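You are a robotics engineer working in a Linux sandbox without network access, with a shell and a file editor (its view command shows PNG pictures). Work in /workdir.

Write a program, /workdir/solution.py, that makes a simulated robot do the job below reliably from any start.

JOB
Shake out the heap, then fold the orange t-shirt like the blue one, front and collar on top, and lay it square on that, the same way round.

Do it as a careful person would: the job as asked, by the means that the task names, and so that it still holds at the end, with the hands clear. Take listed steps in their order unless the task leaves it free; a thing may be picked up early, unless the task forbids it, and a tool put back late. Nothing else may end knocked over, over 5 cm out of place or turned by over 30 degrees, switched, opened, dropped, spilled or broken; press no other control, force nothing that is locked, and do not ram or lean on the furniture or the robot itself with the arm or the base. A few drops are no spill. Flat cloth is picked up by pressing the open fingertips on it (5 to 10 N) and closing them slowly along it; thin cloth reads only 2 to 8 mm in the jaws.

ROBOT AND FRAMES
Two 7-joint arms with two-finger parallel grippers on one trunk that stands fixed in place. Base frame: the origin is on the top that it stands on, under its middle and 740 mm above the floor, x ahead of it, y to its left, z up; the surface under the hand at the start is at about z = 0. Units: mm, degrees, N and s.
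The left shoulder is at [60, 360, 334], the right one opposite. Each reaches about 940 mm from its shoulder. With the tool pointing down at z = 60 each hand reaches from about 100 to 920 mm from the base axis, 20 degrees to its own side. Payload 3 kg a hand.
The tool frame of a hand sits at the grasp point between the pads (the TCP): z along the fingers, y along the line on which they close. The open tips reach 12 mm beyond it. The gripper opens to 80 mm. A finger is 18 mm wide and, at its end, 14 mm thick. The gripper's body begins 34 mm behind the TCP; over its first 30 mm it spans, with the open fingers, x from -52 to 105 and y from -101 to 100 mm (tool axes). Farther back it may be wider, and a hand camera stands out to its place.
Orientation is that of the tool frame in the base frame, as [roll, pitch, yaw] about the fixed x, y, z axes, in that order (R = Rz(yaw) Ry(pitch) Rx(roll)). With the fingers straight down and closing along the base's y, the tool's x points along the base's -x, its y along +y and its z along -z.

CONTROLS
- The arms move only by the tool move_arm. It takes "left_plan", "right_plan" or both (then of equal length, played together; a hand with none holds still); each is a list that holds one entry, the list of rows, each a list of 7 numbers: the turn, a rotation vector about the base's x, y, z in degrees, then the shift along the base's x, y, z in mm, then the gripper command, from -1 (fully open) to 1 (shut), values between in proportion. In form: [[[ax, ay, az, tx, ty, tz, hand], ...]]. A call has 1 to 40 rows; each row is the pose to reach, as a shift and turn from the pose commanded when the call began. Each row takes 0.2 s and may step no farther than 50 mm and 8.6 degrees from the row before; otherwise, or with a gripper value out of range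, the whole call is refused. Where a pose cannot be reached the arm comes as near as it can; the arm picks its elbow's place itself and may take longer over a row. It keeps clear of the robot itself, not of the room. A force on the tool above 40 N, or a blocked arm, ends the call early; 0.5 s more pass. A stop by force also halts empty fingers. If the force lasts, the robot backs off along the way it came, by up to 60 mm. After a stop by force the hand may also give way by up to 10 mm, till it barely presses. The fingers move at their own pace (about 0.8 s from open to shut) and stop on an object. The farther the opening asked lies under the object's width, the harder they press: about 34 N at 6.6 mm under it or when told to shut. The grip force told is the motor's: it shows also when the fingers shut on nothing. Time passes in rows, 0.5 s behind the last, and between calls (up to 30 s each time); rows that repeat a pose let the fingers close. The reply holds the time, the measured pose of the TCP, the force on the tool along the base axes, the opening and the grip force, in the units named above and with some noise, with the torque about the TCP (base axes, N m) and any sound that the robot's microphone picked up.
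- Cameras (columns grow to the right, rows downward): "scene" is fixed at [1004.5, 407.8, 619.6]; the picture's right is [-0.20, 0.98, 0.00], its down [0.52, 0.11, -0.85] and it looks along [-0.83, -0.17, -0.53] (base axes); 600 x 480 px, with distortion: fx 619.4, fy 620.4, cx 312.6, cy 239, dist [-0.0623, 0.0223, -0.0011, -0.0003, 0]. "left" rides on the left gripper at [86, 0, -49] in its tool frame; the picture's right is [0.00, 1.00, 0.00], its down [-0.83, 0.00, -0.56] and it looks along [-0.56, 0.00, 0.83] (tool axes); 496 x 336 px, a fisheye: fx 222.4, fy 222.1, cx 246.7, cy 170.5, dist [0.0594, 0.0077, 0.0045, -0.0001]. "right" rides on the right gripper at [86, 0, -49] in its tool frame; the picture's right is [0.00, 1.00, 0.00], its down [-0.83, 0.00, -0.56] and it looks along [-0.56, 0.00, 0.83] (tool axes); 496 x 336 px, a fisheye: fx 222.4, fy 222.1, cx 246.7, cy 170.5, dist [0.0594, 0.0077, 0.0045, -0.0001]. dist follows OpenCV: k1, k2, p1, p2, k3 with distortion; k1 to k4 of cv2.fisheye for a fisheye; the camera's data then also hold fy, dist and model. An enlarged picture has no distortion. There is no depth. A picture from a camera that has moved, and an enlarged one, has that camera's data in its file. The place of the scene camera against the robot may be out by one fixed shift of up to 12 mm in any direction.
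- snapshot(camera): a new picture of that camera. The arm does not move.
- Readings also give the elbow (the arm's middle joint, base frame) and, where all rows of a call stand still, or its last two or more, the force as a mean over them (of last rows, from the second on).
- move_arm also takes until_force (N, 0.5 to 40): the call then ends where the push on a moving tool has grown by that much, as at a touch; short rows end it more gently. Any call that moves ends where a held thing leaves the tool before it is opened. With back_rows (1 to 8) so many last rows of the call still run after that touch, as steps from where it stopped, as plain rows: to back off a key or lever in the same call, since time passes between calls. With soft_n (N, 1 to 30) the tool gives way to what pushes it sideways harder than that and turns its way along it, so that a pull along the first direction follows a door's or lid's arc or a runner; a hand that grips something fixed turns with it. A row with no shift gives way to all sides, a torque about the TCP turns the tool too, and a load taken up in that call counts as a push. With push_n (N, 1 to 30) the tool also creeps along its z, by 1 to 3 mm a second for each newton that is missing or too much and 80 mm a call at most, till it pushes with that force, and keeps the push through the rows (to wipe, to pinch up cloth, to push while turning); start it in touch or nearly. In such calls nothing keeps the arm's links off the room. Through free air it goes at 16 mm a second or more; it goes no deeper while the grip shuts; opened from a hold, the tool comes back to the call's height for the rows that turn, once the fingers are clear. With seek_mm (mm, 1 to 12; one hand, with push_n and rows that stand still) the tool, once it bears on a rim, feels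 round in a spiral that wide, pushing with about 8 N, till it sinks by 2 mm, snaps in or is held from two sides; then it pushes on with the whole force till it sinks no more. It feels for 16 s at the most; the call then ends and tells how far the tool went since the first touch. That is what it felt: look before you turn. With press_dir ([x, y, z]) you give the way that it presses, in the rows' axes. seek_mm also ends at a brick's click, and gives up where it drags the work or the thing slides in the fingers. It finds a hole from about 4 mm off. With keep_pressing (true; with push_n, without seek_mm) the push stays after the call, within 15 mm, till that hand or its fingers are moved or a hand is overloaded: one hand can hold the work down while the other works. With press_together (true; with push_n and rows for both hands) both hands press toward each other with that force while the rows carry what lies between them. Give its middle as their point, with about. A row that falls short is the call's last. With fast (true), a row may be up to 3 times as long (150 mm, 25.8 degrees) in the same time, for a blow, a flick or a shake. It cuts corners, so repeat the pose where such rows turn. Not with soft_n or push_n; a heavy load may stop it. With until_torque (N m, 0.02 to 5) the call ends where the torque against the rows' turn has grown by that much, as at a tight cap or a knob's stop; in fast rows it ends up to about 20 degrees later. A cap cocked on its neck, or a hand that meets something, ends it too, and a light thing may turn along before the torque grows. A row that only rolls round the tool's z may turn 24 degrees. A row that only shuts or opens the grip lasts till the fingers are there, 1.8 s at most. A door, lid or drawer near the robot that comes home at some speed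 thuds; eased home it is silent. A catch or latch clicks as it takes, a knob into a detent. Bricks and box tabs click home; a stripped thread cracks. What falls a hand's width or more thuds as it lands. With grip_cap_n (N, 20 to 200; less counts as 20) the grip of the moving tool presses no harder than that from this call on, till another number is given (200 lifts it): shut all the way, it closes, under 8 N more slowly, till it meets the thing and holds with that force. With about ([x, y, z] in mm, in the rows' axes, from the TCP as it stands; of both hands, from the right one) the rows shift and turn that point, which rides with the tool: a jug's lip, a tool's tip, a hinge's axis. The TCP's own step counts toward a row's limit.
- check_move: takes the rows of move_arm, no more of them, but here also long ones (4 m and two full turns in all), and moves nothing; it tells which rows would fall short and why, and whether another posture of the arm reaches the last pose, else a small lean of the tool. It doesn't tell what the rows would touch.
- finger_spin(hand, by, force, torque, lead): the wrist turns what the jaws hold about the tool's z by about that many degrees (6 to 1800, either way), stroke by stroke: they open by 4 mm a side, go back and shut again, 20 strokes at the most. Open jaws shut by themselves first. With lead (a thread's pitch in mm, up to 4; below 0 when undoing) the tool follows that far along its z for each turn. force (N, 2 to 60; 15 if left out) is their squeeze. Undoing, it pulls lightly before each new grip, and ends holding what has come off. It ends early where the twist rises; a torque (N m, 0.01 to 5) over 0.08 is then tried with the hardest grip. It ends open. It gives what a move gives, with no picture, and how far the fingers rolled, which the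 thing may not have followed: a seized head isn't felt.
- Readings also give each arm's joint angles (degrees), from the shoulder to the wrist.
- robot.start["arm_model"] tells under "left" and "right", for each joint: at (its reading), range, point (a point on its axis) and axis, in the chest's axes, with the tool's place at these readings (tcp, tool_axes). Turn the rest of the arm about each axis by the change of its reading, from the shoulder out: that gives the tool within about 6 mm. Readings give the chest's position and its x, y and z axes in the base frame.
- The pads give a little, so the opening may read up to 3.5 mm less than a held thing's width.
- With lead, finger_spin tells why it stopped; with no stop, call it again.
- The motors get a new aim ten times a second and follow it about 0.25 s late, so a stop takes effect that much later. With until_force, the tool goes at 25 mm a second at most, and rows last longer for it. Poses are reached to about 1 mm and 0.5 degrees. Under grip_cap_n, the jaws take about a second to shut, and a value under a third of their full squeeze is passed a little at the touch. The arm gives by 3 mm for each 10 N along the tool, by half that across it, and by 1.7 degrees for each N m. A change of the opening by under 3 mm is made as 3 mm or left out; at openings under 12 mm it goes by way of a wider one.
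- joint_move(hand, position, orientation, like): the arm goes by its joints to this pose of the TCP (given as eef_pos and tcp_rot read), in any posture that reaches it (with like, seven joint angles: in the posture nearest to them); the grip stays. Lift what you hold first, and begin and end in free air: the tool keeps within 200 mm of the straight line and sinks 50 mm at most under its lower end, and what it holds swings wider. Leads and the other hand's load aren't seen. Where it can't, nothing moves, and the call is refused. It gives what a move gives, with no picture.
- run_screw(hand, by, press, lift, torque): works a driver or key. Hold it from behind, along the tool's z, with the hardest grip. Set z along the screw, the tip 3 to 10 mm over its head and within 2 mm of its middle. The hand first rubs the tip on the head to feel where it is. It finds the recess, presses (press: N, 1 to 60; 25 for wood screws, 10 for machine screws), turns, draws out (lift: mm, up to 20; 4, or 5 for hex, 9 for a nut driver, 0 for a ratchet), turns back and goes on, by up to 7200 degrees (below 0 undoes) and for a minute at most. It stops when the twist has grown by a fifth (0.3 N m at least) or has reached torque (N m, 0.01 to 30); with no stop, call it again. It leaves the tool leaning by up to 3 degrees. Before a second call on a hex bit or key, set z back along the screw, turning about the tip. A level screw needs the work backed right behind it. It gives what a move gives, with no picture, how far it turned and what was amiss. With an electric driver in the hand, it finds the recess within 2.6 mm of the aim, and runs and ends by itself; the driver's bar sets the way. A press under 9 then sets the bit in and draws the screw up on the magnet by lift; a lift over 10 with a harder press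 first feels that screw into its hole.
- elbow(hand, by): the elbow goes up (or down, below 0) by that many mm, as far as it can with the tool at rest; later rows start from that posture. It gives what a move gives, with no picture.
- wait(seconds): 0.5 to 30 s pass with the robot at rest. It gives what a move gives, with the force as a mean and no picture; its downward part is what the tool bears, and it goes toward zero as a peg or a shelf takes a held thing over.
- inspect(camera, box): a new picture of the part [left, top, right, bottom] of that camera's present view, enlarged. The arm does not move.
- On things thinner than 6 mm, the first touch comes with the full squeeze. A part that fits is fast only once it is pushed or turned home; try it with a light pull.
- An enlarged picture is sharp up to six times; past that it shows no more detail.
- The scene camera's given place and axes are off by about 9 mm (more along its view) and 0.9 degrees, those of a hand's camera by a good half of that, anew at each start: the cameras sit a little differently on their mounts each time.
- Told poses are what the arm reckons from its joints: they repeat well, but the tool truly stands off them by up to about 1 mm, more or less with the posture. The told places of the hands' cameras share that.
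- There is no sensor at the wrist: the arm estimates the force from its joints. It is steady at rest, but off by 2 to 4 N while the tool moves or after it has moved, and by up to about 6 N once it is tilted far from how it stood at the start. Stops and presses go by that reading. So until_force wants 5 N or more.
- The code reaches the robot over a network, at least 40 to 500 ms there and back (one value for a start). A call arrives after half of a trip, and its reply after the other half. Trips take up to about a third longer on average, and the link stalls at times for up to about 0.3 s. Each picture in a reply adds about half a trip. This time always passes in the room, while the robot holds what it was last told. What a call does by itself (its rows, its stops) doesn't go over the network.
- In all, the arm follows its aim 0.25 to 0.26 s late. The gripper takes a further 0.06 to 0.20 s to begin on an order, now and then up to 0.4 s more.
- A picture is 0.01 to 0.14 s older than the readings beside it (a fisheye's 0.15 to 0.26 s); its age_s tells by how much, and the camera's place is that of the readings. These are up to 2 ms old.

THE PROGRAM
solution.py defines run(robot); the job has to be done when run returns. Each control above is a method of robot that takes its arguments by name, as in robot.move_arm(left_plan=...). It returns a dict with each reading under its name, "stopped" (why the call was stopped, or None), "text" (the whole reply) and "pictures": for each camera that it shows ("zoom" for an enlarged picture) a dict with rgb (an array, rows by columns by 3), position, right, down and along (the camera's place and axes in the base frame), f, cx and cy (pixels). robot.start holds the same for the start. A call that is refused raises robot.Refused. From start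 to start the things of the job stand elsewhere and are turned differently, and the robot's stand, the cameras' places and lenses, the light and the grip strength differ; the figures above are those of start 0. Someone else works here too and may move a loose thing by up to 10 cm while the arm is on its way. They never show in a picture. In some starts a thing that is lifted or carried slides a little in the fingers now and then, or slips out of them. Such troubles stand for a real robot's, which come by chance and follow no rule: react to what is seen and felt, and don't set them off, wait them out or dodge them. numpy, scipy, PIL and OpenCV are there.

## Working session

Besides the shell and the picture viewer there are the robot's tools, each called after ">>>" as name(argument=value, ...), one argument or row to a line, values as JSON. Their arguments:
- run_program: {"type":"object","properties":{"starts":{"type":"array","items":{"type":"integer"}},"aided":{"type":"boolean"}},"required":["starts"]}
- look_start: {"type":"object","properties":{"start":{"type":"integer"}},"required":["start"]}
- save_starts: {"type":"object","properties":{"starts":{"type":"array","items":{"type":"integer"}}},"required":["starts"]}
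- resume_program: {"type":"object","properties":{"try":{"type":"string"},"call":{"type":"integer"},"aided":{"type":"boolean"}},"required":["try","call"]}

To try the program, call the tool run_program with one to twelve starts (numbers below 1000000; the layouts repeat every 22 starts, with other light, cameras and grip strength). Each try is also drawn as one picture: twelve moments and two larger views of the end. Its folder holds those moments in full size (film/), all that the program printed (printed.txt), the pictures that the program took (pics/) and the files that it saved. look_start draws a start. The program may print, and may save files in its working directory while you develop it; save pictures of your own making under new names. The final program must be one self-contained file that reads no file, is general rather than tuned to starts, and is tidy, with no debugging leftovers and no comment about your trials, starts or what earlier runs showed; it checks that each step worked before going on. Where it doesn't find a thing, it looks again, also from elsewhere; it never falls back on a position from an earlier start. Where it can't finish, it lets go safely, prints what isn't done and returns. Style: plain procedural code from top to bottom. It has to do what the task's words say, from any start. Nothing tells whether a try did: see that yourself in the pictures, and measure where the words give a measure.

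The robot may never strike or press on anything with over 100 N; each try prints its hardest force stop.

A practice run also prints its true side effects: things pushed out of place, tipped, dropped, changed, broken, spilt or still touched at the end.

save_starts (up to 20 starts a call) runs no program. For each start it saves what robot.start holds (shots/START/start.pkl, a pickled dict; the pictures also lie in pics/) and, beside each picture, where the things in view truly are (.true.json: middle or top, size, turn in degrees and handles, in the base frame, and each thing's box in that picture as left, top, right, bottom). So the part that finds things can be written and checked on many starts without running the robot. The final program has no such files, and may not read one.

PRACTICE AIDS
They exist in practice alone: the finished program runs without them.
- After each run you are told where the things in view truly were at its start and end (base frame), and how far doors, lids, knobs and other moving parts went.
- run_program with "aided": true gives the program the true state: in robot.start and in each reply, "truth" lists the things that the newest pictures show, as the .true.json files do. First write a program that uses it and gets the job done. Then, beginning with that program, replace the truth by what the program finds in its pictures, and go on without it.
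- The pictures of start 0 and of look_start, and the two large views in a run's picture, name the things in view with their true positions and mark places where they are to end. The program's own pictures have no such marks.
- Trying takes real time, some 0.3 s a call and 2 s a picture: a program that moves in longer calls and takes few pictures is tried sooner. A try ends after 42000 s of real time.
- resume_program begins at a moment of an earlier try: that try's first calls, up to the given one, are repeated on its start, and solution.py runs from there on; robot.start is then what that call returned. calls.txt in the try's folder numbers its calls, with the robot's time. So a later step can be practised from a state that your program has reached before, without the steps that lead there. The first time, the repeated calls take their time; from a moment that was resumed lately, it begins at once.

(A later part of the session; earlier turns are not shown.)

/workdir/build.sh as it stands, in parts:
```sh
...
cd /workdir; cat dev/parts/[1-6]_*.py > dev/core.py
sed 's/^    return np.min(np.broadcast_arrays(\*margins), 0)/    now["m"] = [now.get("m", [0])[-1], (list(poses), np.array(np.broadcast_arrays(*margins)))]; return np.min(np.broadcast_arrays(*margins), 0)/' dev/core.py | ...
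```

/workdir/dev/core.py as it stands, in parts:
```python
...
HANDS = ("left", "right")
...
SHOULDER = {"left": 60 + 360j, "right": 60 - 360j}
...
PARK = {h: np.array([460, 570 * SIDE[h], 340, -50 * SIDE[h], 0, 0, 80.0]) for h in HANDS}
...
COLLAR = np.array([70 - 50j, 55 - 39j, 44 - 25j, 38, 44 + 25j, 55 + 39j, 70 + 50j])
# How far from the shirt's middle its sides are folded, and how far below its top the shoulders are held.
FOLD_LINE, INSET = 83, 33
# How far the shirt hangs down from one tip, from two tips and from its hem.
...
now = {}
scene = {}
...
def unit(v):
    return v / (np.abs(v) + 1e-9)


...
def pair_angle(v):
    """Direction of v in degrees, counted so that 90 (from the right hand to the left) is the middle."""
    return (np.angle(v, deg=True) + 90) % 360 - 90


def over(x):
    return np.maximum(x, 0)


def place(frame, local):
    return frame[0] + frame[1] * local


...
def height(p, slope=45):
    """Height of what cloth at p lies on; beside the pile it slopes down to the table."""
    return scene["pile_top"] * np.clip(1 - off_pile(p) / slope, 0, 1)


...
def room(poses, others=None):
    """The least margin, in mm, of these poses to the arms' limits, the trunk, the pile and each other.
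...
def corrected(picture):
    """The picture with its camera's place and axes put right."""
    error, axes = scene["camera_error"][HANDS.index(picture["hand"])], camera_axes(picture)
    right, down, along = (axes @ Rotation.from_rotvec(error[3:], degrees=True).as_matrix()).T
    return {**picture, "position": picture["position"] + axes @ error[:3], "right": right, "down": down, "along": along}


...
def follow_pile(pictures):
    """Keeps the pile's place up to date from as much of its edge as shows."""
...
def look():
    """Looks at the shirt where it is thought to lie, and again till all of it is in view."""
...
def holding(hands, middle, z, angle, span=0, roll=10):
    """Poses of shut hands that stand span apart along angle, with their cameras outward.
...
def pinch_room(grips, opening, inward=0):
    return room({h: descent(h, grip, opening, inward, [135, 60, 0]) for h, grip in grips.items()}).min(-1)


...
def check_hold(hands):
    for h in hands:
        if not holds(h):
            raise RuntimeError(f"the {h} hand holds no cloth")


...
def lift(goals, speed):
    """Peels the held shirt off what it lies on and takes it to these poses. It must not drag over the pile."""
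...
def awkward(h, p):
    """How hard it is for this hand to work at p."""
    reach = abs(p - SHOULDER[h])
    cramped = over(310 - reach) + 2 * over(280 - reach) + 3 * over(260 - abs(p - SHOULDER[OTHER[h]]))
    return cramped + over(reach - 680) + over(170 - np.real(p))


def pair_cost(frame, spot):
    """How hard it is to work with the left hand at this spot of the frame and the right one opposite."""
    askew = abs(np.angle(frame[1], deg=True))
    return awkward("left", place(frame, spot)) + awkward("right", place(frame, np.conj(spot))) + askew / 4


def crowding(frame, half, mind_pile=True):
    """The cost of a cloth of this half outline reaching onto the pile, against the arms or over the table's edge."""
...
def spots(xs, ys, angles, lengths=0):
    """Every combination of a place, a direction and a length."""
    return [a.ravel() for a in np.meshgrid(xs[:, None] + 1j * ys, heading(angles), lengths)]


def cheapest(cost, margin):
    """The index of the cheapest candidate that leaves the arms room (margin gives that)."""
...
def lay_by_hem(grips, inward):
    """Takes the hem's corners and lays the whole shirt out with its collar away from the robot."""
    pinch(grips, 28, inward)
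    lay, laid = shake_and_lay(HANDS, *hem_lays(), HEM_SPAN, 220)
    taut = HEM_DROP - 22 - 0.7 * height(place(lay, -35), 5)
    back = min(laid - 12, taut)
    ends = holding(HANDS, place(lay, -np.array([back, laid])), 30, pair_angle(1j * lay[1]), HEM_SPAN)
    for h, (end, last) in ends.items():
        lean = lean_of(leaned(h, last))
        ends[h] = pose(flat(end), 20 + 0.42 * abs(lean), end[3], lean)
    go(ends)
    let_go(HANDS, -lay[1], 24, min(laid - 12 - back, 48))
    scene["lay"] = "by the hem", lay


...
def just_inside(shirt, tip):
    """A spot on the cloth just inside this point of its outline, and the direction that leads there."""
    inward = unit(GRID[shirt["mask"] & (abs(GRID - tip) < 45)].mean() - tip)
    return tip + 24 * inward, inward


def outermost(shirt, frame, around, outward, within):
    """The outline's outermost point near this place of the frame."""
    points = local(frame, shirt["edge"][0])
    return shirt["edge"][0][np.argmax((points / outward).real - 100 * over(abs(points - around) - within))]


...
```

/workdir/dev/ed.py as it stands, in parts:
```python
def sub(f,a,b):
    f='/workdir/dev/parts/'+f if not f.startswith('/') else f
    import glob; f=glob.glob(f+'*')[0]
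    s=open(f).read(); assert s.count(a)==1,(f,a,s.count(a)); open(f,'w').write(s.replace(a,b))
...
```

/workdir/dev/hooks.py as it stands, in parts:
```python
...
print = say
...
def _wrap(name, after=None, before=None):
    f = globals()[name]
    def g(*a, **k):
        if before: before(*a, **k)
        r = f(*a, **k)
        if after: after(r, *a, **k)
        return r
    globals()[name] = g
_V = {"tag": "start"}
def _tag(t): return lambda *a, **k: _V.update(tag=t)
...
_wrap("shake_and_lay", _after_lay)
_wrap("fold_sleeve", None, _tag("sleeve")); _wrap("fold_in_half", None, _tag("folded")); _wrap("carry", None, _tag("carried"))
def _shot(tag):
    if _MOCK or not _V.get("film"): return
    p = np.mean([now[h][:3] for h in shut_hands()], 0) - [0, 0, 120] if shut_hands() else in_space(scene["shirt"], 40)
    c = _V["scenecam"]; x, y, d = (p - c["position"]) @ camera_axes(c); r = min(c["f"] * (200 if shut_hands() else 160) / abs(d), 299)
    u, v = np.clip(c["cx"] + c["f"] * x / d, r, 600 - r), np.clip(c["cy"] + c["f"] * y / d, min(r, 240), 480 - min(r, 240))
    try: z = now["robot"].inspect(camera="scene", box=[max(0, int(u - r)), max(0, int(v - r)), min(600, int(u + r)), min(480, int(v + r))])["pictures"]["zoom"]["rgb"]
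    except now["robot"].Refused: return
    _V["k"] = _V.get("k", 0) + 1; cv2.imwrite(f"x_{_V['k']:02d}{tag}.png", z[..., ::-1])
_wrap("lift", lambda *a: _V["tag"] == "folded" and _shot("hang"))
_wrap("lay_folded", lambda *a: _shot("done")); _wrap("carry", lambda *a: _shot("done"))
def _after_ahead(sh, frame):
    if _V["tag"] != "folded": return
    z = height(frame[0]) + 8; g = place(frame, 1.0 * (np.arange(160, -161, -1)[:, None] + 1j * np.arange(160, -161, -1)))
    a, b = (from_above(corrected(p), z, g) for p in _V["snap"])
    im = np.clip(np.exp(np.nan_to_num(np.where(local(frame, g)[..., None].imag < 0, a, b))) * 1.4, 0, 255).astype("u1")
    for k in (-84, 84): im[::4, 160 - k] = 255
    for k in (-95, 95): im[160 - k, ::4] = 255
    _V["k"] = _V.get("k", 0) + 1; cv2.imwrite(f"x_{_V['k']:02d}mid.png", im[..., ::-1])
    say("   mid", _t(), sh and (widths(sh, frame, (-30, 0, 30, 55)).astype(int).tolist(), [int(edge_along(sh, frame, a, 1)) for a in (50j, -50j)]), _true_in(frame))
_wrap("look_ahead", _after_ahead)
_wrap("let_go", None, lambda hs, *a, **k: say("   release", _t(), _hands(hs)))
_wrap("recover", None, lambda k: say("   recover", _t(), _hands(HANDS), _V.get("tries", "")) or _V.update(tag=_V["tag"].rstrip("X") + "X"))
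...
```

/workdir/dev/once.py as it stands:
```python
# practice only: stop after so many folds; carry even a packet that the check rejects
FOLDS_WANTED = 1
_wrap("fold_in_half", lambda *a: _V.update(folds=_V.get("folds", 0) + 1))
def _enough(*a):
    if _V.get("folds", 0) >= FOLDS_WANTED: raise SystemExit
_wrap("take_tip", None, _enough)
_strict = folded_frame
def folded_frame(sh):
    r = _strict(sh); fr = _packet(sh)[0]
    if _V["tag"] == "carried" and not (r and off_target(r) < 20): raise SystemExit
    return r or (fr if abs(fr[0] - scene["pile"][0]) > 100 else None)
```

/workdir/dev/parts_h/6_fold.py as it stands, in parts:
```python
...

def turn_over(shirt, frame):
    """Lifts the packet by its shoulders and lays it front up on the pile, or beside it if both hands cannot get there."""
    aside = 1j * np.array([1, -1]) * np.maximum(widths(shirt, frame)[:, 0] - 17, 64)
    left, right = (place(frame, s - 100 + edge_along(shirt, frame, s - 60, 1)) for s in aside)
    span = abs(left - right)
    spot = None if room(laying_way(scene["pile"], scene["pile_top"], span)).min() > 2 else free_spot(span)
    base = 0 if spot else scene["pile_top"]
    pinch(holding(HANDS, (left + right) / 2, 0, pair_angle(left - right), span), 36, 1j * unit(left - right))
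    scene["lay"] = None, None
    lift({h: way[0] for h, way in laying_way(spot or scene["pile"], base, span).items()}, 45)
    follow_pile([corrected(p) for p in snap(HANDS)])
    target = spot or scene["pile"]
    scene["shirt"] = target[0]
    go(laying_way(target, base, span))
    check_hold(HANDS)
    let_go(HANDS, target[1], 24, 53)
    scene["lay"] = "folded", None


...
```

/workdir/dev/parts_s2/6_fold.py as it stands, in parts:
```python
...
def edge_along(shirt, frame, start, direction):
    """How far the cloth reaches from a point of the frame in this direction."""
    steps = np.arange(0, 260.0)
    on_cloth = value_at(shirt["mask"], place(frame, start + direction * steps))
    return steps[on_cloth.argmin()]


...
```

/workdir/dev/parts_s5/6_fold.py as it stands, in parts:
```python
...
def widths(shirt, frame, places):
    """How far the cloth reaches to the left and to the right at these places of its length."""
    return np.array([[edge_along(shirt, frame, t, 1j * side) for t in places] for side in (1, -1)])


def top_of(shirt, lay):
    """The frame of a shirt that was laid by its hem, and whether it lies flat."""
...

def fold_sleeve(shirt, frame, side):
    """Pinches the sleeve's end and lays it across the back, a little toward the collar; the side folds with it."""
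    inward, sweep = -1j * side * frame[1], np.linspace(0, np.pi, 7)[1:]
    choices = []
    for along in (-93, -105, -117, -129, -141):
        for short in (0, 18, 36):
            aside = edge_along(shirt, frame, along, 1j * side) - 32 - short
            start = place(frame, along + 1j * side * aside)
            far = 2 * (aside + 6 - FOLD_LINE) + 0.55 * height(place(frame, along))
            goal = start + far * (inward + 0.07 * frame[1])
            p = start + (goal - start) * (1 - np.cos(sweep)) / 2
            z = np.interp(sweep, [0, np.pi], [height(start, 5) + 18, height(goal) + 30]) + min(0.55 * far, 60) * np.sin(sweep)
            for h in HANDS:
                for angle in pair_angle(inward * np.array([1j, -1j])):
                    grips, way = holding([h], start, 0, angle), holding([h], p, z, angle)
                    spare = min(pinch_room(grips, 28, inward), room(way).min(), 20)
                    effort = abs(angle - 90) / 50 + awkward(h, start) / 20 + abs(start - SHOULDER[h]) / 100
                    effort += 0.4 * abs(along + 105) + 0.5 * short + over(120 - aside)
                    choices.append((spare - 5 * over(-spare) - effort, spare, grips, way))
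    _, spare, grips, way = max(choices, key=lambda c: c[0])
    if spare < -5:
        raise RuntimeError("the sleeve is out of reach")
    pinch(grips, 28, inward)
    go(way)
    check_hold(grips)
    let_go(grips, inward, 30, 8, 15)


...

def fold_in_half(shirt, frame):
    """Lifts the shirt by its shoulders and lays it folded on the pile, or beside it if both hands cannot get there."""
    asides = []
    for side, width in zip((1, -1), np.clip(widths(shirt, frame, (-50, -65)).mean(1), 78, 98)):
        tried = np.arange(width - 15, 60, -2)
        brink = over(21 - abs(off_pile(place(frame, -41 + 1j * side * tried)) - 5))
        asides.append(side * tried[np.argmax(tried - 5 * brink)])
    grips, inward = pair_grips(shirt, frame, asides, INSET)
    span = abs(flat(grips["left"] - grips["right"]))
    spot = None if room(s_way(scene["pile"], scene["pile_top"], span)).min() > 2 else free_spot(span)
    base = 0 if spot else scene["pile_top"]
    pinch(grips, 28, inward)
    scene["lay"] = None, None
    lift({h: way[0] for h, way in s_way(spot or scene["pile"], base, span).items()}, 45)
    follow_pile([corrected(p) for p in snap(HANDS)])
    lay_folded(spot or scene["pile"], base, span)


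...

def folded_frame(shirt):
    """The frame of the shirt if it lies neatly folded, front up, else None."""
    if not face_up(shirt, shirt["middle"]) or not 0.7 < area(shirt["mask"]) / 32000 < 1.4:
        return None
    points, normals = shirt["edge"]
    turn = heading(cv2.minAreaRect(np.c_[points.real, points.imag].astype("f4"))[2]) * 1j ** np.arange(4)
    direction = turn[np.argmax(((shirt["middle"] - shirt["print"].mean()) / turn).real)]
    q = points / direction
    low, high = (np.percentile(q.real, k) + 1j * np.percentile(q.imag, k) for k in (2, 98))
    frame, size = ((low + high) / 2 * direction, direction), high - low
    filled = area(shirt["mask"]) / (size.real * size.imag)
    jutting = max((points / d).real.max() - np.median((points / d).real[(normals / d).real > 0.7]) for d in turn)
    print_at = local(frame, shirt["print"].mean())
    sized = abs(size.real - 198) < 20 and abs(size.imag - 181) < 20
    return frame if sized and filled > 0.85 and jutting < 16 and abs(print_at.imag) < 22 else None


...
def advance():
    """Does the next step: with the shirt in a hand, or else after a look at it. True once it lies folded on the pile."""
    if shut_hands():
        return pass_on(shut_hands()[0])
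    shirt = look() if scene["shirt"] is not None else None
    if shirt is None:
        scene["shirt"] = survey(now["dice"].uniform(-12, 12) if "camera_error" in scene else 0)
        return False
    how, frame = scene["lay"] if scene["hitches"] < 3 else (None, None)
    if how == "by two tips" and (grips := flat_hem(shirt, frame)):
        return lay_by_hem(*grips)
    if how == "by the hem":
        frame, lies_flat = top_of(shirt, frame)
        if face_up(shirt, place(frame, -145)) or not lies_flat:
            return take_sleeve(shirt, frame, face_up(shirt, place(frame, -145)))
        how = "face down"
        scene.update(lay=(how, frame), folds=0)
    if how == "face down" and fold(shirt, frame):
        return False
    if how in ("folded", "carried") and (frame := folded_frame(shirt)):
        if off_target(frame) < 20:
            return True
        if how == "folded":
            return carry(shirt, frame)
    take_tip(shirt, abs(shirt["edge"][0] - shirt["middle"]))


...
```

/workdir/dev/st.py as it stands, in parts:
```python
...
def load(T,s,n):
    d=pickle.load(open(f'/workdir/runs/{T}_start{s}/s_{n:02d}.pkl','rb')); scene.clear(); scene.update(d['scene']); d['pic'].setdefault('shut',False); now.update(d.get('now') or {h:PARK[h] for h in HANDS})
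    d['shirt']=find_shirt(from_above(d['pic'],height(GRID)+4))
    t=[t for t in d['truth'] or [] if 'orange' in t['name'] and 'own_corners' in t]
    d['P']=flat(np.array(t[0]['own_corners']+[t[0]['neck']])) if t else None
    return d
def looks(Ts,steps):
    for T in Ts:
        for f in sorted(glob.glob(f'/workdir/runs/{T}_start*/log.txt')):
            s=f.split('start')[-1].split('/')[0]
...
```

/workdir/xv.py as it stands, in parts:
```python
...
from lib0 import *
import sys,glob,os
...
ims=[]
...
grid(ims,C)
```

```bash
cd /workdir && python3 - <<'EOF'
import re
s=open('dev/parts/6_fold.py').read()
a=s.index('def fold_sleeve('); b=s.index('def folded_frame(')
new='''def pair(left, right, z=0):
    """Poses of the two shut hands at these places."""
    return holding(HANDS, (left + right) / 2, z, pair_angle(left - right), abs(left - right))


def sleeve_ends(shirt, frame):
    """For each side, the place in the frame where the sleeve's end is broad enough for a pinch."""
    places = np.arange(-80, -141, -5)
    reaches = np.min([widths(shirt, frame, places + off) for off in (-20, 0, 20)], 0)
    best = np.argmax(reaches - 0.1 * abs(places + 115), 1)
    return places[best] + 1j * np.array([1, -1]) * reaches[[0, 1], best]


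def stretch_sleeves(shirt, frame):
    """Draws out sleeves that lie pleated or hang down. False if there is no need, or no room for the hands."""
    sides = np.array([1j, -1j])
    lack = SLEEVE_REACH - widths(shirt, frame, np.arange(-60, -141, -5)).max(1)
    starts = sleeve_ends(shirt, frame) - 17 * sides
    base = height(place(frame, -100))
    pulls = np.outer(sides, [0, 1, 1]) * np.clip(lack + 4, 4, 55)[:, None] - np.outer(sides, [0, 0, 6 + 0.25 * base])
    grips, ways = pair(*place(frame, starts)), pair(*place(frame, starts[:, None] + pulls), np.array([30, 38 + 0.7 * base, 21]))
    if lack.max() < 18 + 0.25 * base or min(pinch_room(grips, 26), room(ways).min()) < -3:
        return False
    pinch(grips, 26)
    go(ways, 25)
    let_go(HANDS, 0, 30)
    return True


def turn_flap(choices, inward):
    """Pinches an edge and turns it inward like a page; takes the best of the choices (start, goal, cost)."""
    sweep, ways = np.linspace(0, np.pi, 7)[1:], []
    for start, goal, cost in choices:
        p = start + (goal - start) * (1 - np.cos(sweep)) / 2
        z = np.interp(sweep, [0, np.pi], [height(start, 5) + 18, height(goal) + 30]) + min(0.55 * abs(goal - start), 60) * np.sin(sweep)
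        for h in HANDS:
            for angle in pair_angle(inward * np.array([1j, -1j])):
                grips, way = holding([h], start, 0, angle), holding([h], p, z, angle)
                spare = min(pinch_room(grips, 28, inward), room(way).min(), 20)
                effort = cost + abs(angle - 90) / 50 + awkward(h, start) / 20 + abs(start - SHOULDER[h]) / 100
                ways.append((spare - 5 * over(-spare) - effort, spare, grips, way))
    _, spare, grips, way = max(ways, key=lambda c: c[0])
    if spare < -5:
        raise RuntimeError("the shirt's side is out of reach")
    pinch(grips, 28, inward)
    go(way)
    check_hold(grips)
    let_go(grips, inward, 30, 8, 15)


def fold_side(shirt, frame, side, places):
    """Takes what reaches out farthest at these places of the length, a sleeve at first, and folds it onto the back."""
    inward, choices = -1j * side * frame[1], []
    reaches = np.min([[edge_along(shirt, frame, t + off, 1j * side) for t in places] for off in (-8, 8)], 0)
    for k in np.argsort(-reaches)[:5]:
        for short in (0, 18, 36)[:3 if reaches[k] > 180 else 1]:
            aside = reaches[k] - 32 - short
            start = place(frame, places[k] + 1j * side * aside)
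            slope = 0.55 * height(place(frame, places[k])) * np.clip((reaches[k] - 165) / 30, 0, 1)
            far = max(2 * (aside + 6 - FOLD_LINE) + slope, aside + 42 - FOLD_LINE)
            choices.append((start, start + far * (inward + 0.04 * frame[1]), reaches.max() - reaches[k] + 0.5 * short))
    turn_flap(choices, inward)


def fold_corner(shirt, frame, side, hem):
    """Lays a corner of the hem onto the hem's middle."""
    corner = outermost(shirt, frame, hem + 40 + 130j * side, unit(-0.6 + 1j * side), 90)
    inside = just_inside(shirt, corner)[1]
    goal = place(frame, hem + 22 + 16j * side)
    turn_flap([(corner + 34 * inside + up * frame[1], goal + up * frame[1], up) for up in (0, 15, 30)], -1j * side * frame[1])


def fold_hem(shirt, frame, hem):
    """Pinches the hem's middle with both its corners and lays it up to the collar."""
    sweep, choices = np.linspace(0, np.pi, 9)[1:], []
    for inset in (16, 28, 40):
        start = place(frame, hem + inset)
        goal = place(frame, -2 * HALF - hem - inset)
        p = start + (goal - start) * (1 - np.cos(sweep)) / 2
        z = np.interp(sweep, [0, np.pi], [18, 38 + height(goal)]) + 0.42 * abs(goal - start) * np.sin(sweep)
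        for h in HANDS:
            for angle in pair_angle(frame[1] * np.array([1, -1])):
                grips, way = holding([h], start, 0, angle), holding([h], p, z, angle)
                spare = min(pinch_room(grips, 56), room(way).min(), 20)
                choices.append((spare - 5 * over(-spare) - inset / 2, spare, grips, way))
    _, spare, grips, way = max(choices, key=lambda c: c[0])
    if spare < -5:
        raise RuntimeError("the hem is out of reach")
    pinch(grips, 56)
    go(way)
    check_hold(grips)
    let_go(grips, 0, 56)
    scene["shirt"] = place(frame, -100)


def lay_way(frame, base, hang):
    """The two hands' way that lays what hangs so far below them into this frame, collar first."""
    origin, direction = np.asarray(frame[0])[..., None], np.asarray(frame[1])[..., None]
    sweep = np.radians([90, 90, 65, 40, 15, 0])
    along = 84 - hang * np.cos(sweep) + 55 * np.sin(sweep)
    z = base + hang * np.sin(sweep) + [85, 15, 15, 15, 15, 27]
    return holding(HANDS, origin + direction * along, z, pair_angle(direction / 1j), 2 * GRIP_ASIDE + 2, 15)


def free_spot(hang):
    """A frame on the bare table where the folded shirt can be laid and be fetched by one hand."""
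    spot, direction, _ = spots(np.arange(200, 601, 20), np.arange(-400, 401, 20), 180 + np.arange(-45, 46, 15))
    carrier = min(HANDS, key=lambda h: abs(scene["pile"][0] - SHOULDER[h]))
    frame = (spot, direction)
    cost = crowding(frame, [130 + 110j, -130 + 110j]) + 2 * awkward(carrier, place(frame, -60))
    cost += sum(pair_cost((spot, -direction), t + 72j) for t in (100, -130)) + abs(direction - scene["pile"][1]) * 20
    k = cheapest(cost, lambda k: room(lay_way((spot[k], direction[k]), 0, hang)).min(-1))
    return spot[k], direction[k]


def turn_over(shirt, frame):
    """Lifts the folded shirt by its fold and lays it front up on the pile, or beside it if both hands cannot get there."""
    middle = -0.5j * np.diff(widths(shirt, frame, (40 - HALF, 55 - HALF)).mean(1))[0]
    asides = middle + GRIP_ASIDE * np.array([1j, -1j])
    spots_ = np.array([s - 100 + 40 - edge_along(shirt, frame, s - 100, -1) for s in asides])
    grips, hang = pair(*place(frame, spots_)), -spots_.real.mean()
    spot = None if room(lay_way(scene["pile"], scene["pile_top"], hang)).min() > 0 else free_spot(hang)
    base = 0 if spot else scene["pile_top"]
    pinch(grips, 30, frame[1], 2)
    scene["lay"] = None, None
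    lift({h: way[0] for h, way in lay_way(spot or scene["pile"], base, hang).items()}, 45)
    follow_pile([corrected(p) for p in snap(HANDS)])
    target = spot or scene["pile"]
    scene["shirt"] = target[0]
    go(lay_way(target, base, hang))
    check_hold(HANDS)
    let_go(HANDS, -target[1], 30, 30)
    scene["lay"] = "folded", None


def fold(shirt, frame):
    """Does the next fold of the shirt that lies face down in this frame. False if it no longer lends itself to that."""
    end = -100 - edge_along(shirt, frame, -100, -1)
    places = np.arange(-50, max(end + 25, -200), -10)
    reaches = widths(shirt, frame, places)
    scene["folds"] += 1
    if len(places) < 9 or reaches.min() < 55 or scene["folds"] > 8:
        return False
    wide = [side for side, reach in zip((1, -1), reaches) if reach.max() > 102]
    flared = [side for side, reach in zip((1, -1), widths(shirt, frame, end + np.arange(15, 90, 10))) if reach.max() > 86]
    if wide:
        for side in wide:
            fold_side(shirt, frame, side, places)
        return True
    left, right = reaches[:, :9].mean(1)
    frame = place(frame, 0.5j * (left - right) + edge_along(shirt, frame, -100 + 40j, 1) / 2 + edge_along(shirt, frame, -100 - 40j, 1) / 2 - 100), frame[1]
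    if end > -260:
        turn_over(shirt, scene["lay"][1])
    elif flared:
        for side in flared:
            fold_corner(shirt, scene["lay"][1], side, end)
    else:
        scene["lay"] = "face down", frame
        fold_hem(shirt, frame, -100 - edge_along(shirt, frame, -100, -1))
    return True


'''
s=s[:a]+new+s[b:]
s=s.replace('''        how = "face down"
        scene.update(lay=(how, frame), folds=0)
''','''        scene["stretches"] += 1
        if scene["stretches"] < 3 and stretch_sleeves(shirt, frame):
            return False
        how = "face down"
        scene.update(lay=(how, frame), folds=0)
''')
open('dev/parts/6_fold.py','w').write(s)
exec(open('dev/ed.py').read())
sub('5_','''    scene["lay"] = "by the hem", lay
''','''    scene.update(lay=("by the hem", lay), stretches=0)
''')
sub('1_','''# How far from the shirt's middle its sides are folded, and how far below its top the shoulders are held.
FOLD_LINE, INSET = 83, 33''','''# How far from the shirt's middle its sleeves end, its sides are folded and its fold is held; how far below its top that is.
SLEEVE_REACH, FOLD_LINE, GRIP_ASIDE, HALF = 220, 85, 62, 182''')
h=open('dev/hooks.py').read()
h=h.replace('_wrap("fold_sleeve", None, _tag("sleeve")); _wrap("fold_in_half", None, _tag("folded"));','_wrap("fold_side", None, _tag("sleeve")); _wrap("fold_corner", None, _tag("corner")); _wrap("fold_hem", None, _tag("half")); _wrap("stretch_sleeves", lambda r, *a: r and _V.update(tag="stretched")); _wrap("turn_over", None, _tag("folded"));')
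h=h.replace('_wrap("lay_folded", lambda *a: _shot("done"))','_wrap("turn_over", lambda *a: _shot("done"))')
a=h.index('def _after_ahead'); b=h.index('_wrap("let_go"')
h=h[:a]+h[b:]
open('dev/hooks.py','w').write(h)
o=open('dev/once.py').read().replace('fold_in_half','turn_over'); open('dev/once.py','w').write(o)
EOF
cat > dev/x58.py <<'EOF'
_wrap("fold_hem", lambda *a: _shot("half"))
def experiment():
    scene["stretches"] = 0
    for _ in range(9):
        if scene["lay"][0] == "folded": folded_frame(look()); break
        advance()
EOF
grep -n "^L5" runs/040_start1132/log.txt; python3 res.py 040:1132:5 -- dev/once.py dev/x58.py
cat > dev/dryf.py <<'EOF'
# dry run of fold decisions on saved looks: dryf.py <tries> <steps>
exec(open('/workdir/dev/st.py').read())
import traceback,time
LOG=[]
def go(ways,*a,**k):
    for h,w in ways.items(): now[h]=np.array(w,ndmin=2)[-1]
def pinch(grips,o,inward=0,least=0): LOG.append(' '.join(f'{h[0]}{g[:4].round().astype(int).tolist()}' for h,g in grips.items())+f' room {pinch_room(grips,o,inward):.0f}')
let_go=check_hold=lift=follow_pile=lambda *a,**k: None
snap=lambda h: []
for T,s,n,st,rest in looks(sys.argv[1].split(','),sys.argv[2].split(',')):
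    d=load(T,s,n); sh=d['shirt']; LOG.clear(); now.update({h:PARK[h].copy() for h in HANDS}); t=time.time()
    if sh is None: continue
    try:
        if st=='hem':
            fr=top_of(sh,d['last'])[0]; LOG.append(str(stretch_sleeves(sh,fr))); now.update({h:PARK[h].copy() for h in HANDS}); scene.update(lay=('face down',fr))
        scene['folds']=0; LOG.append(str(fold(sh,scene['lay'][1])))
    except RuntimeError as e: LOG.append('!! '+str(e))
    print(T,s,n,st,' | '.join(LOG),f'{time.time()-t:.1f}s')
EOF
python3 dev/dryf.py 052,053,054 hem,sleeve,resumed,half,corner,corners 2>&1 | cut -c1-220
```

```text
22:L5 t=128 c=62 real=1071 step=hem mid (514,-35) area 109 print 0 whole True held []
1349 dev/core.py
040_start1132 call 61
052 1144 6 hem l[464, 147, 22, -90] r[466, -140, 22, 90] room 27 | True | l[469, 134, 22, -2] room 27 | l[461, -132, 22, -2] room 27 | True 0.1s
052 1144 7 sleeve False 0.0s
052 1145 6 hem l[504, -72, 22, -120] r[335, -370, 22, 60] room 27 | True | r[509, -86, 22, 155] room 27 | r[357, -368, 22, 155] room 27 | True 0.3s
052 1145 7 sleeve r[268, -38, 22, 155] room 27 | True 0.0s
052 1146 6 hem l[609, 54, 22, -119] r[442, -250, 22, 61] room 27 | True | l[615, 45, 22, -31] room 27 | l[454, -248, 22, -31] room 27 | True 0.2s
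052 1146 7 sleeve r[269, -80, 22, 149] room 27 | True 0.0s
052 1147 5 hem l[331, 158, 22, -87] r[344, -133, 22, 93] room 27 | True | l[336, 150, 22, 0] room 27 | l[334, -117, 22, 0] room 27 | True 0.1s
052 1147 10 hem l[330, 162, 22, -90] r[331, -128, 22, 90] room 27 | True | l[330, 157, 22, -179] room 27 | l[326, -117, 22, -179] room 27 | True 0.1s
052 1147 11 sleeve False 0.0s
052 1148 6 hem False | l[415, 154, 22, -2] room 27 | l[402, -215, 22, -2] room 27 | True 0.3s
052 1148 7 sleeve l[184, 64, 22, -182] room 27 | True 0.0s
052 1149 6 hem l[484, 153, 22, -100] r[431, -148, 22, 80] room 27 | True | l[494, 145, 22, -4] room 27 | l[412, -132, 22, -4] room 27 | True 0.1s
052 1149 7 sleeve False 0.0s
052 1149 14 hem l[477, 145, 22, -95] r[452, -157, 22, 85] room 27 | True | l[451, 139, 22, -9] room 27 | l[458, -149, 22, -9] room 27 | True 0.1s
052 1149 15 sleeve l[275, 104, 22, -9] room 27 | l[252, -72, 22, -9] room 27 | True 0.1s
052 1151 7 hem False | l[404, 170, 22, -179] room 27 | l[390, -162, 22, -179] room 27 | True 0.3s
052 1151 8 sleeve l[207, 88, 22, -179] room 27 | True 0.0s
052 1152 6 hem l[392, 148, 22, -100] r[336, -175, 22, 80] room 27 | True | l[396, 135, 22, -3] room 27 | l[322, -159, 22, -3] room 27 | True 0.2s
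052 1152 7 sleeve l[161, 106, 22, -183] room 13 | l[160, -97, 22, -183] room 7 | True 0.1s
052 1153 6 hem l[466, 172, 22, -118] r[315, -113, 22, 62] room 27 | True | l[429, 166, 22, -28] room 27 | l[327, -112, 22, -28] room 27 | True 0.2s
052 1153 7 sleeve l[342, 173, 22, -28] room 27 | True 0.1s
052 1156 6 hem l[354, 188, 22, -87] r[367, -86, 22, 93] room 27 | True | l[349, 184, 22, -175] room 27 | l[361, -76, 22, -175] room 27 | True 0.1s
052 1156 7 sleeve l[113, 87, 22, -175] room -1 | l[173, -73, 22, -175] room 15 | True 0.1s
052 1158 6 hem l[435, 158, 22, -91] r[432, -151, 22, 89] room 27 | True | l[430, 154, 22, -2] room 27 | !! the shirt's side is out of reach 0.2s
052 1158 7 sleeve r[244, -128, 22, 178] room 29 | True 0.0s
052 1161 6 hem l[489, 165, 22, -71] r[601, -155, 22, 109] room 27 | True | l[494, 157, 22, -154] room 27 | l[590, -154, 22, -154] room 27 | True 0.2s
052 1161 7 sleeve r[324, -17, 22, 26] room 27 | r[395, -205, 22, 26] room 27 | True 0.1s
053 1132 1 resumed l[391, 52, 22, -1] room 27 | l[397, -151, 22, -1] room 27 | True 0.1s
053 1132 2 corners l[354, -41, 22, -181] room 27 | True 0.0s
053 1132 3 half False 0.0s
054 1132 1 resumed l[352, -41, 22, -181] room 27 | True 0.0s
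054 1132 2 half l[558, 19, 22, -92] r[554, -105, 22, 88] room 12 | True 0.1s
```

>>> resume_program(
  try="040_start1132",
  call=61,
  aided=true,
)

```text
start 1132: the program ran to its end; ended at 425 s after 133 calls; force stops 0; side effects: none; picture: runs/058_start1132/film.png
truly, at the start (base frame, mm): orange t-shirt middle [363.0, 434.0, 33.0], its own corners (two of the hem, then the upper outer ends) [[416.0, 344.0, 3.0], [404.0, 433.0, 1.0], [422.0, 515.0, 4.0], [277.0, 381.0, 1.0]], the middle of its top edge [305.0, 517.0, 11.0], 23% lying open; folded blue t-shirt middle [584.0, 299.0, 30.0], turned 175.0 degrees; folded yellow t-shirt middle [589.0, 294.0, 10.0], turned 172.0 degrees; sewing board middle [592.0, 130.0, -157.0], turned -90.0 degrees
truly, at the end (base frame, mm): orange t-shirt middle [517.0, -57.0, 4.0], its own corners (two of the hem, then the upper outer ends) [[325.0, 93.0, 16.0], [318.0, -185.0, 8.0], [612.0, -270.0, 9.0], [624.0, 149.0, 7.0]], the middle of its top edge [682.0, -61.0, 3.0], 96% lying open; folded blue t-shirt middle [584.0, 299.0, 30.0], turned 175.0 degrees; folded yellow t-shirt middle [589.0, 294.0, 10.0], turned 172.0 degrees; sewing board middle [592.0, 130.0, -157.0], turned -90.0 degrees
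```

```bash
cd /workdir; cat runs/058*/log.txt | cut -c1-300 | grep -v "fit \|release"; python3 xv.py 058 270 5 vxz
```

```text
   pile (579,296)@-95 [([584.0, 299.0, 30.0], 175.0)]
   blue at (584,299) [175.0]
L1 t=130 c=3 real=632 step=resumed mid (514,-35) area 110 print 0 whole True held []
   top (10,3)@-0 True [[191, 218, 206], [170, 183, 168]]
   pinch t=149 c=10 l[606, 149, 14, -89, 0, 0] op 3.7 r[614, -200, 16, 91, 0, 0] op 3.5 [z15.3 F3 [z15.2 F3 [z17.5 F4 [z17.6 F3
L2 t=163 c=16 real=822 step=stretched mid (525,-44) area 107 print 0 whole True held []
   top (14,-7)@-1 True [[173, 222, 209], [186, 189, 177]]
   pinch t=186 c=23 l[608, 142, 14, -89, 0, 0] op 3.9 r[616, -217, 16, 91, 0, 0] op 3.9 [z15.7 F2 [z15.2 F3 [z17.2 F4 [z17.4 F3
L3 t=194 c=29 real=952 step=stretched mid (528,-56) area 100 print 0 whole True held []
   top (9,-17)@-2 True [[159, 221, 192], [202, 190, 172]]
   widths [[159, 221, 192, 146, 145, 144, 143, 142, 143, 142, 0], [202, 190, 172, 148, 146, 145, 143, 142, 140, 139, 0]] [[[-311, -142, 18], [-325, 128, 8], [-86, 222, 1], [-59, -181, 9], [-9, 0, 2], [-158, 0, 6]]]
   pinch t=208 c=34 l[605, 117, 16, -2, 0, 0] op 2.5 [z17.1 F5 [z17.2 F2
   pinch t=224 c=41 r[623, -225, 16, 178, 0, 0] op 3.9 [z16.8 F6 [z17.3 F3
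L4 t=231 c=46 real=1062 step=sleeve mid (527,-52) area 59 print 0 whole True held []
   widths [[94, 86, 85, 89, 90, 92, 93, 97, 98, 100, 0], [87, 80, 81, 85, 86, 82, 83, 82, 78, 76, 0]] [[[-321, -50, 9], [-319, 73, 10], [-82, 10, 26], [-39, 15, 25], [-3, 8, 2], [-155, 3, 12]]]
   pinch t=244 c=51 l[385, 24, 16, -2, 0, 0] op 3.0 [z17.6 F9 [z18.3 F5
L5 t=255 c=57 real=1122 step=corner mid (530,-57) area 56 print 0 whole True held []
   widths [[97, 88, 85, 86, 83, 79, 75, 72, 68, 62, 0], [84, 80, 81, 82, 84, 85, 83, 84, 85, 84, 0]] [[[-323, -57, 9], [-326, 17, 7], [-84, 9, 27], [-41, 15, 26], [-3, 9, 2], [-157, -2, 12]]]
   pinch t=269 c=62 l[372, -47, 16, -182, 0, 0] op 6.4 [z17.7 F7 [z18.5 F3
L6 t=282 c=69 real=1242 step=half mid (631,-64) area 27 print 138 whole True held []
   widths [[93, 85, 86, 3, 0, 0, 0, 0, 0, 0, 0], [98, 109, 105, 8, 0, 0, 0, 0, 0, 0, 0]] [[[-44, -16, 37], [5, -12, 27], [-83, 2, 28], [-51, -12, 6], [-8, 5, 2], [-74, -10, 19]]]
   pinch t=293 c=73 r[573, -134, 21, 60, 0, 0] op 7.8 [z22.1 F5 STOP [z22.5 F8
   laid line (277,49)@112 270 span 0 off pile 284 t=303 c=76 r[380, -200, 150, 112, 0, 0] op 6.9
L7 t=307 c=79 real=1471 step=line mid (338,-118) area 23 print 0 whole False held ['right']
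   pinch t=324 c=86 r[296, -41, 17, 90, 0, 0] op 3.0 [z17.8 F5 [z18.2 F5
   laid line (277,49)@112 270 span 0 off pile 284 t=333 c=89 r[380, -200, 150, 112, 0, 0] op 3.0
L8 t=336 c=92 real=1660 step=line mid (330,-72) area 31 print 2038 whole False held ['right']
   pinch t=346 c=96 l[271, 21, 16, -75, 0, 0] op 5.3 [z17.3 F8 [z17.4 F7
   laid tips (470,0)@0 150 span 355 off pile 212 t=355 c=99 l[320, 128, 155, -90, 0, 0] op 4.8 r[320, -128, 155, 90, 0, 0] op 3.0
L9 t=355 c=102 real=1811 step=held area 16 print 0 [[[-158, 144, 129], [-120, 51, 2], [-150, -108, 137], [-94, 151, 1], [-69, -77, 2], [-136, 3, 55]]]
   pinch t=369 c=108 l[376, 120, 16, -120, 0, 0] op 3.7 [z17.5 F7 [z18.1 F3
   laid tips (470,0)@0 150 span 343 off pile 212 t=378 c=111 l[320, 128, 155, -90, 0, 0] op 3.7 r[320, -128, 155, 90, 0, 0] op 3.0
L10 t=378 c=114 real=1997 step=held area 34 print 0 [[[-14, 144, 2], [-13, -135, 9], [-150, -108, 136], [-148, 156, 141], [-112, -7, 6], [-127, -9, 48]]]
L11 t=392 c=121 real=2047 step=tips mid (365,-5) area 62 print 0 whole True held []
   flat hem
   pinch t=411 c=128 l[427, 128, 15, -87, 0, 0] op 2.3 r[442, -120, 14, 93, 0, 0] op 3.7 [z15.9 F2 [z15.6 F3 [z15.4 F1 [z15.1 F3
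   laid hem (690,-45)@0 400 span 256 off pile 246 t=421 c=131 l[470, 83, 142, -90, 0, 0] op 2.1 r[470, -173, 142, 90, 0, 0] op 3.7
end t=425 c=133 real=2213
```

View /tmp/m.png

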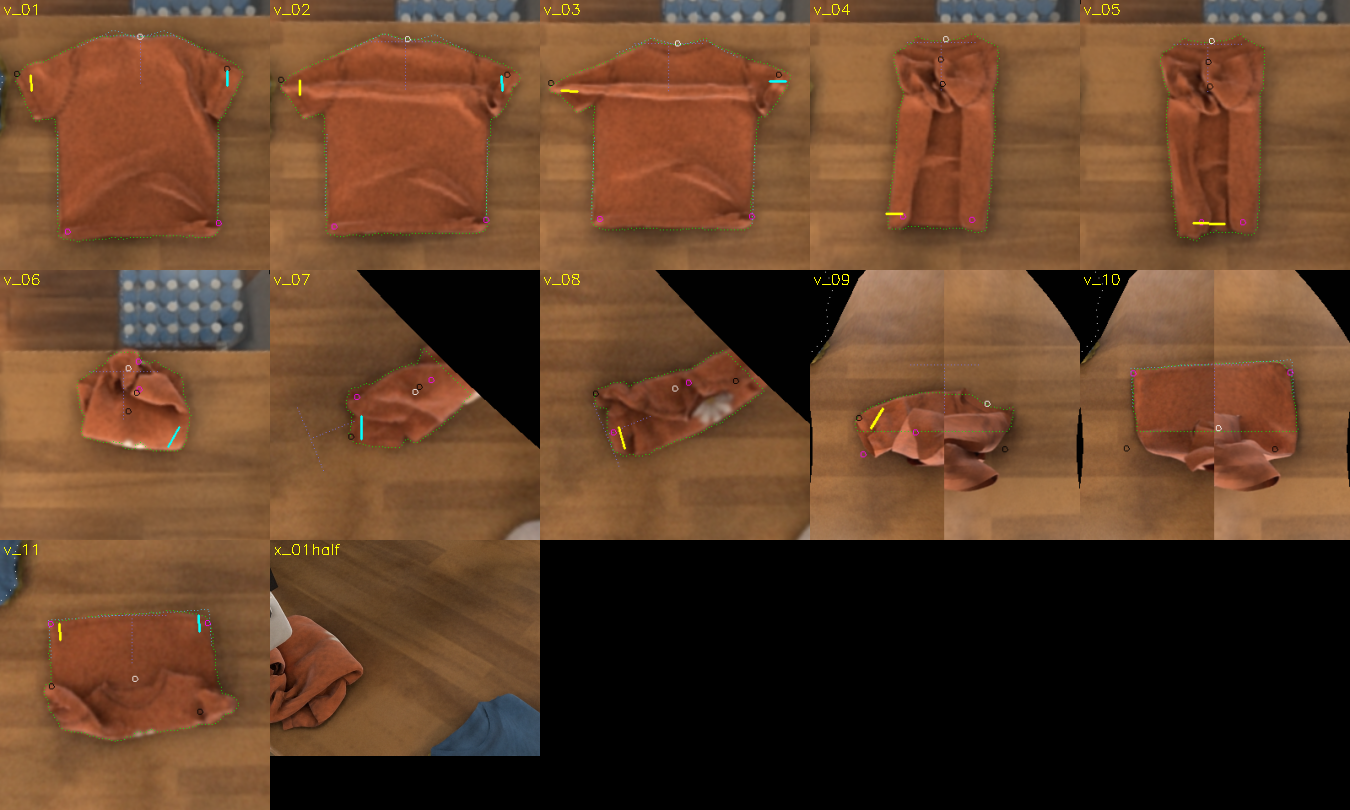

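```bash
cd /workdir; for s in 1147 1149; do grep -n -B2 -A1 -E "broken|STOP" runs/052_start$s/log.txt | cut -c1-280 | head -24; done; grep -n "hem_lays" -A14 dev/parts/5_spread.py | head -3
```

```text
48-L11 t=295 c=138 real=2152 step=sleeve mid (258,37) area 56 print 0 whole True held []
49-   widths [[93, 97, 90, 95, 98, 102, 105, 108, 118, 0, 0], [65, 59, 51, 56, 68, 82, 131, 121, 95, 0, 0]] [[[-236, -124, 13], [-312, 103, 38], [-115, 1, 51], [-100, -5, 78], [-10, 4, 42], [-163, 9, 33]]]
50:   pinch t=310 c=143 r[411, -1, 56, 135, 0, 0] op 2.6 [z57.7 F4 STOP [z57.6 F6
51-   laid line (295,174)@60 270 span 0 off pile 87 t=320 c=146 r[160, -60, 150, 60, 0, 0] op 2.6
--
72-L18 t=443 c=211 real=3117 step=held area 34 print 0 [[[-64, -190, 2], [-138, -146, 160], [-127, 149, 114], [29, 65, 2], [-141, 155, 6], [-101, 15, 58]]]
73-   fit 70 0.66 (247,-25)@-20
74:step broken off: the left hand holds no cloth
75:   recover t=466 c=224 l[261, 97, 19, -120, 0, 0] op 40.3 r[110, -128, 170, 90, 26, 11] op 3.8 ['[z15.6 F8', '[z15.8 F4 STOP', '[z15.4 F4', '[z15.3 F6 STOP', '[z15.9 F4', '[z15.3 F8 STOP']
76-time limit
31-L7 t=220 c=92 real=1411 step=sleeve mid (350,21) area 58 print 0 whole True held []
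32-   widths [[96, 84, 78, 79, 77, 75, 87, 103, 115, 120, 53], [52, 50, 62, 65, 62, 62, 77, 104, 126, 104, 66]] [[[-293, -131, 4], [-330, 117, 13], [-53, 22, 56], [-89, -3, 73], [-9, 0, 42], [-168, 6, 33]]]
33:   pinch t=237 c=97 r[521, -34, 57, 120, 0, 0] op 1.9 [z58.4 F-0 STOP [z57.7 F3
34-   laid line (277,49)@112 270 span 0 off pile 133 t=247 c=100 r[380, -200, 150, 112, 0, 0] op 1.9
--
46-L11 t=326 c=137 real=2413 step=held area 10 print 0 [[[-153, -121, 104], [-61, -60, 2], [-151, 141, 147], [-84, -166, 2], [-135, 20, 10], [-128, -28, 55]]]
47-   fit 70 0.51 (287,-144)@-10
48:   pinch t=341 c=143 r[268, -155, 15, 105, 0, 0] op 12.2 [z15.3 F-0 [z14.8 F2 STOP
49-   laid tips (365,0)@0 150 span 355 off pile 45 t=349 c=146 l[215, 128, 155, -90, 11, -4] op 3.8 r[215, -128, 155, 90, 11, 4] op 2.6
--
66-L15 t=453 c=190 real=2984 step=sleeve mid (361,4) area 55 print 0 whole True held []
67-   widths [[70, 63, 63, 61, 64, 70, 83, 101, 117, 107, 55], [63, 55, 62, 64, 66, 65, 85, 110, 132, 114, 55]] [[[-301, -132, 2], [-317, 120, 9], [-113, 28, 63], [-95, 14, 74], [-12, 10, 42], [-170, 0, 37]]]
68:   pinch t=467 c=194 l[542, 24, 56, -135, 0, 0] op 3.8 [z57.1 F3 STOP [z57.0 F5
69-   laid line (277,-49)@-112 270 span 0 off pile 137 t=478 c=197 l[380, 200, 150, -112, 0, 0] op 3.5
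65:def hem_lays():
66-    """Candidates for a lay by the hem: frames, lengths, costs and drops. If need be, the chest lies on the pile."""
67-    frame, laid, cost = toward_trunk(np.arange(HEM_ROOM - 135, HEM_ROOM + 1, 15), 150)
```

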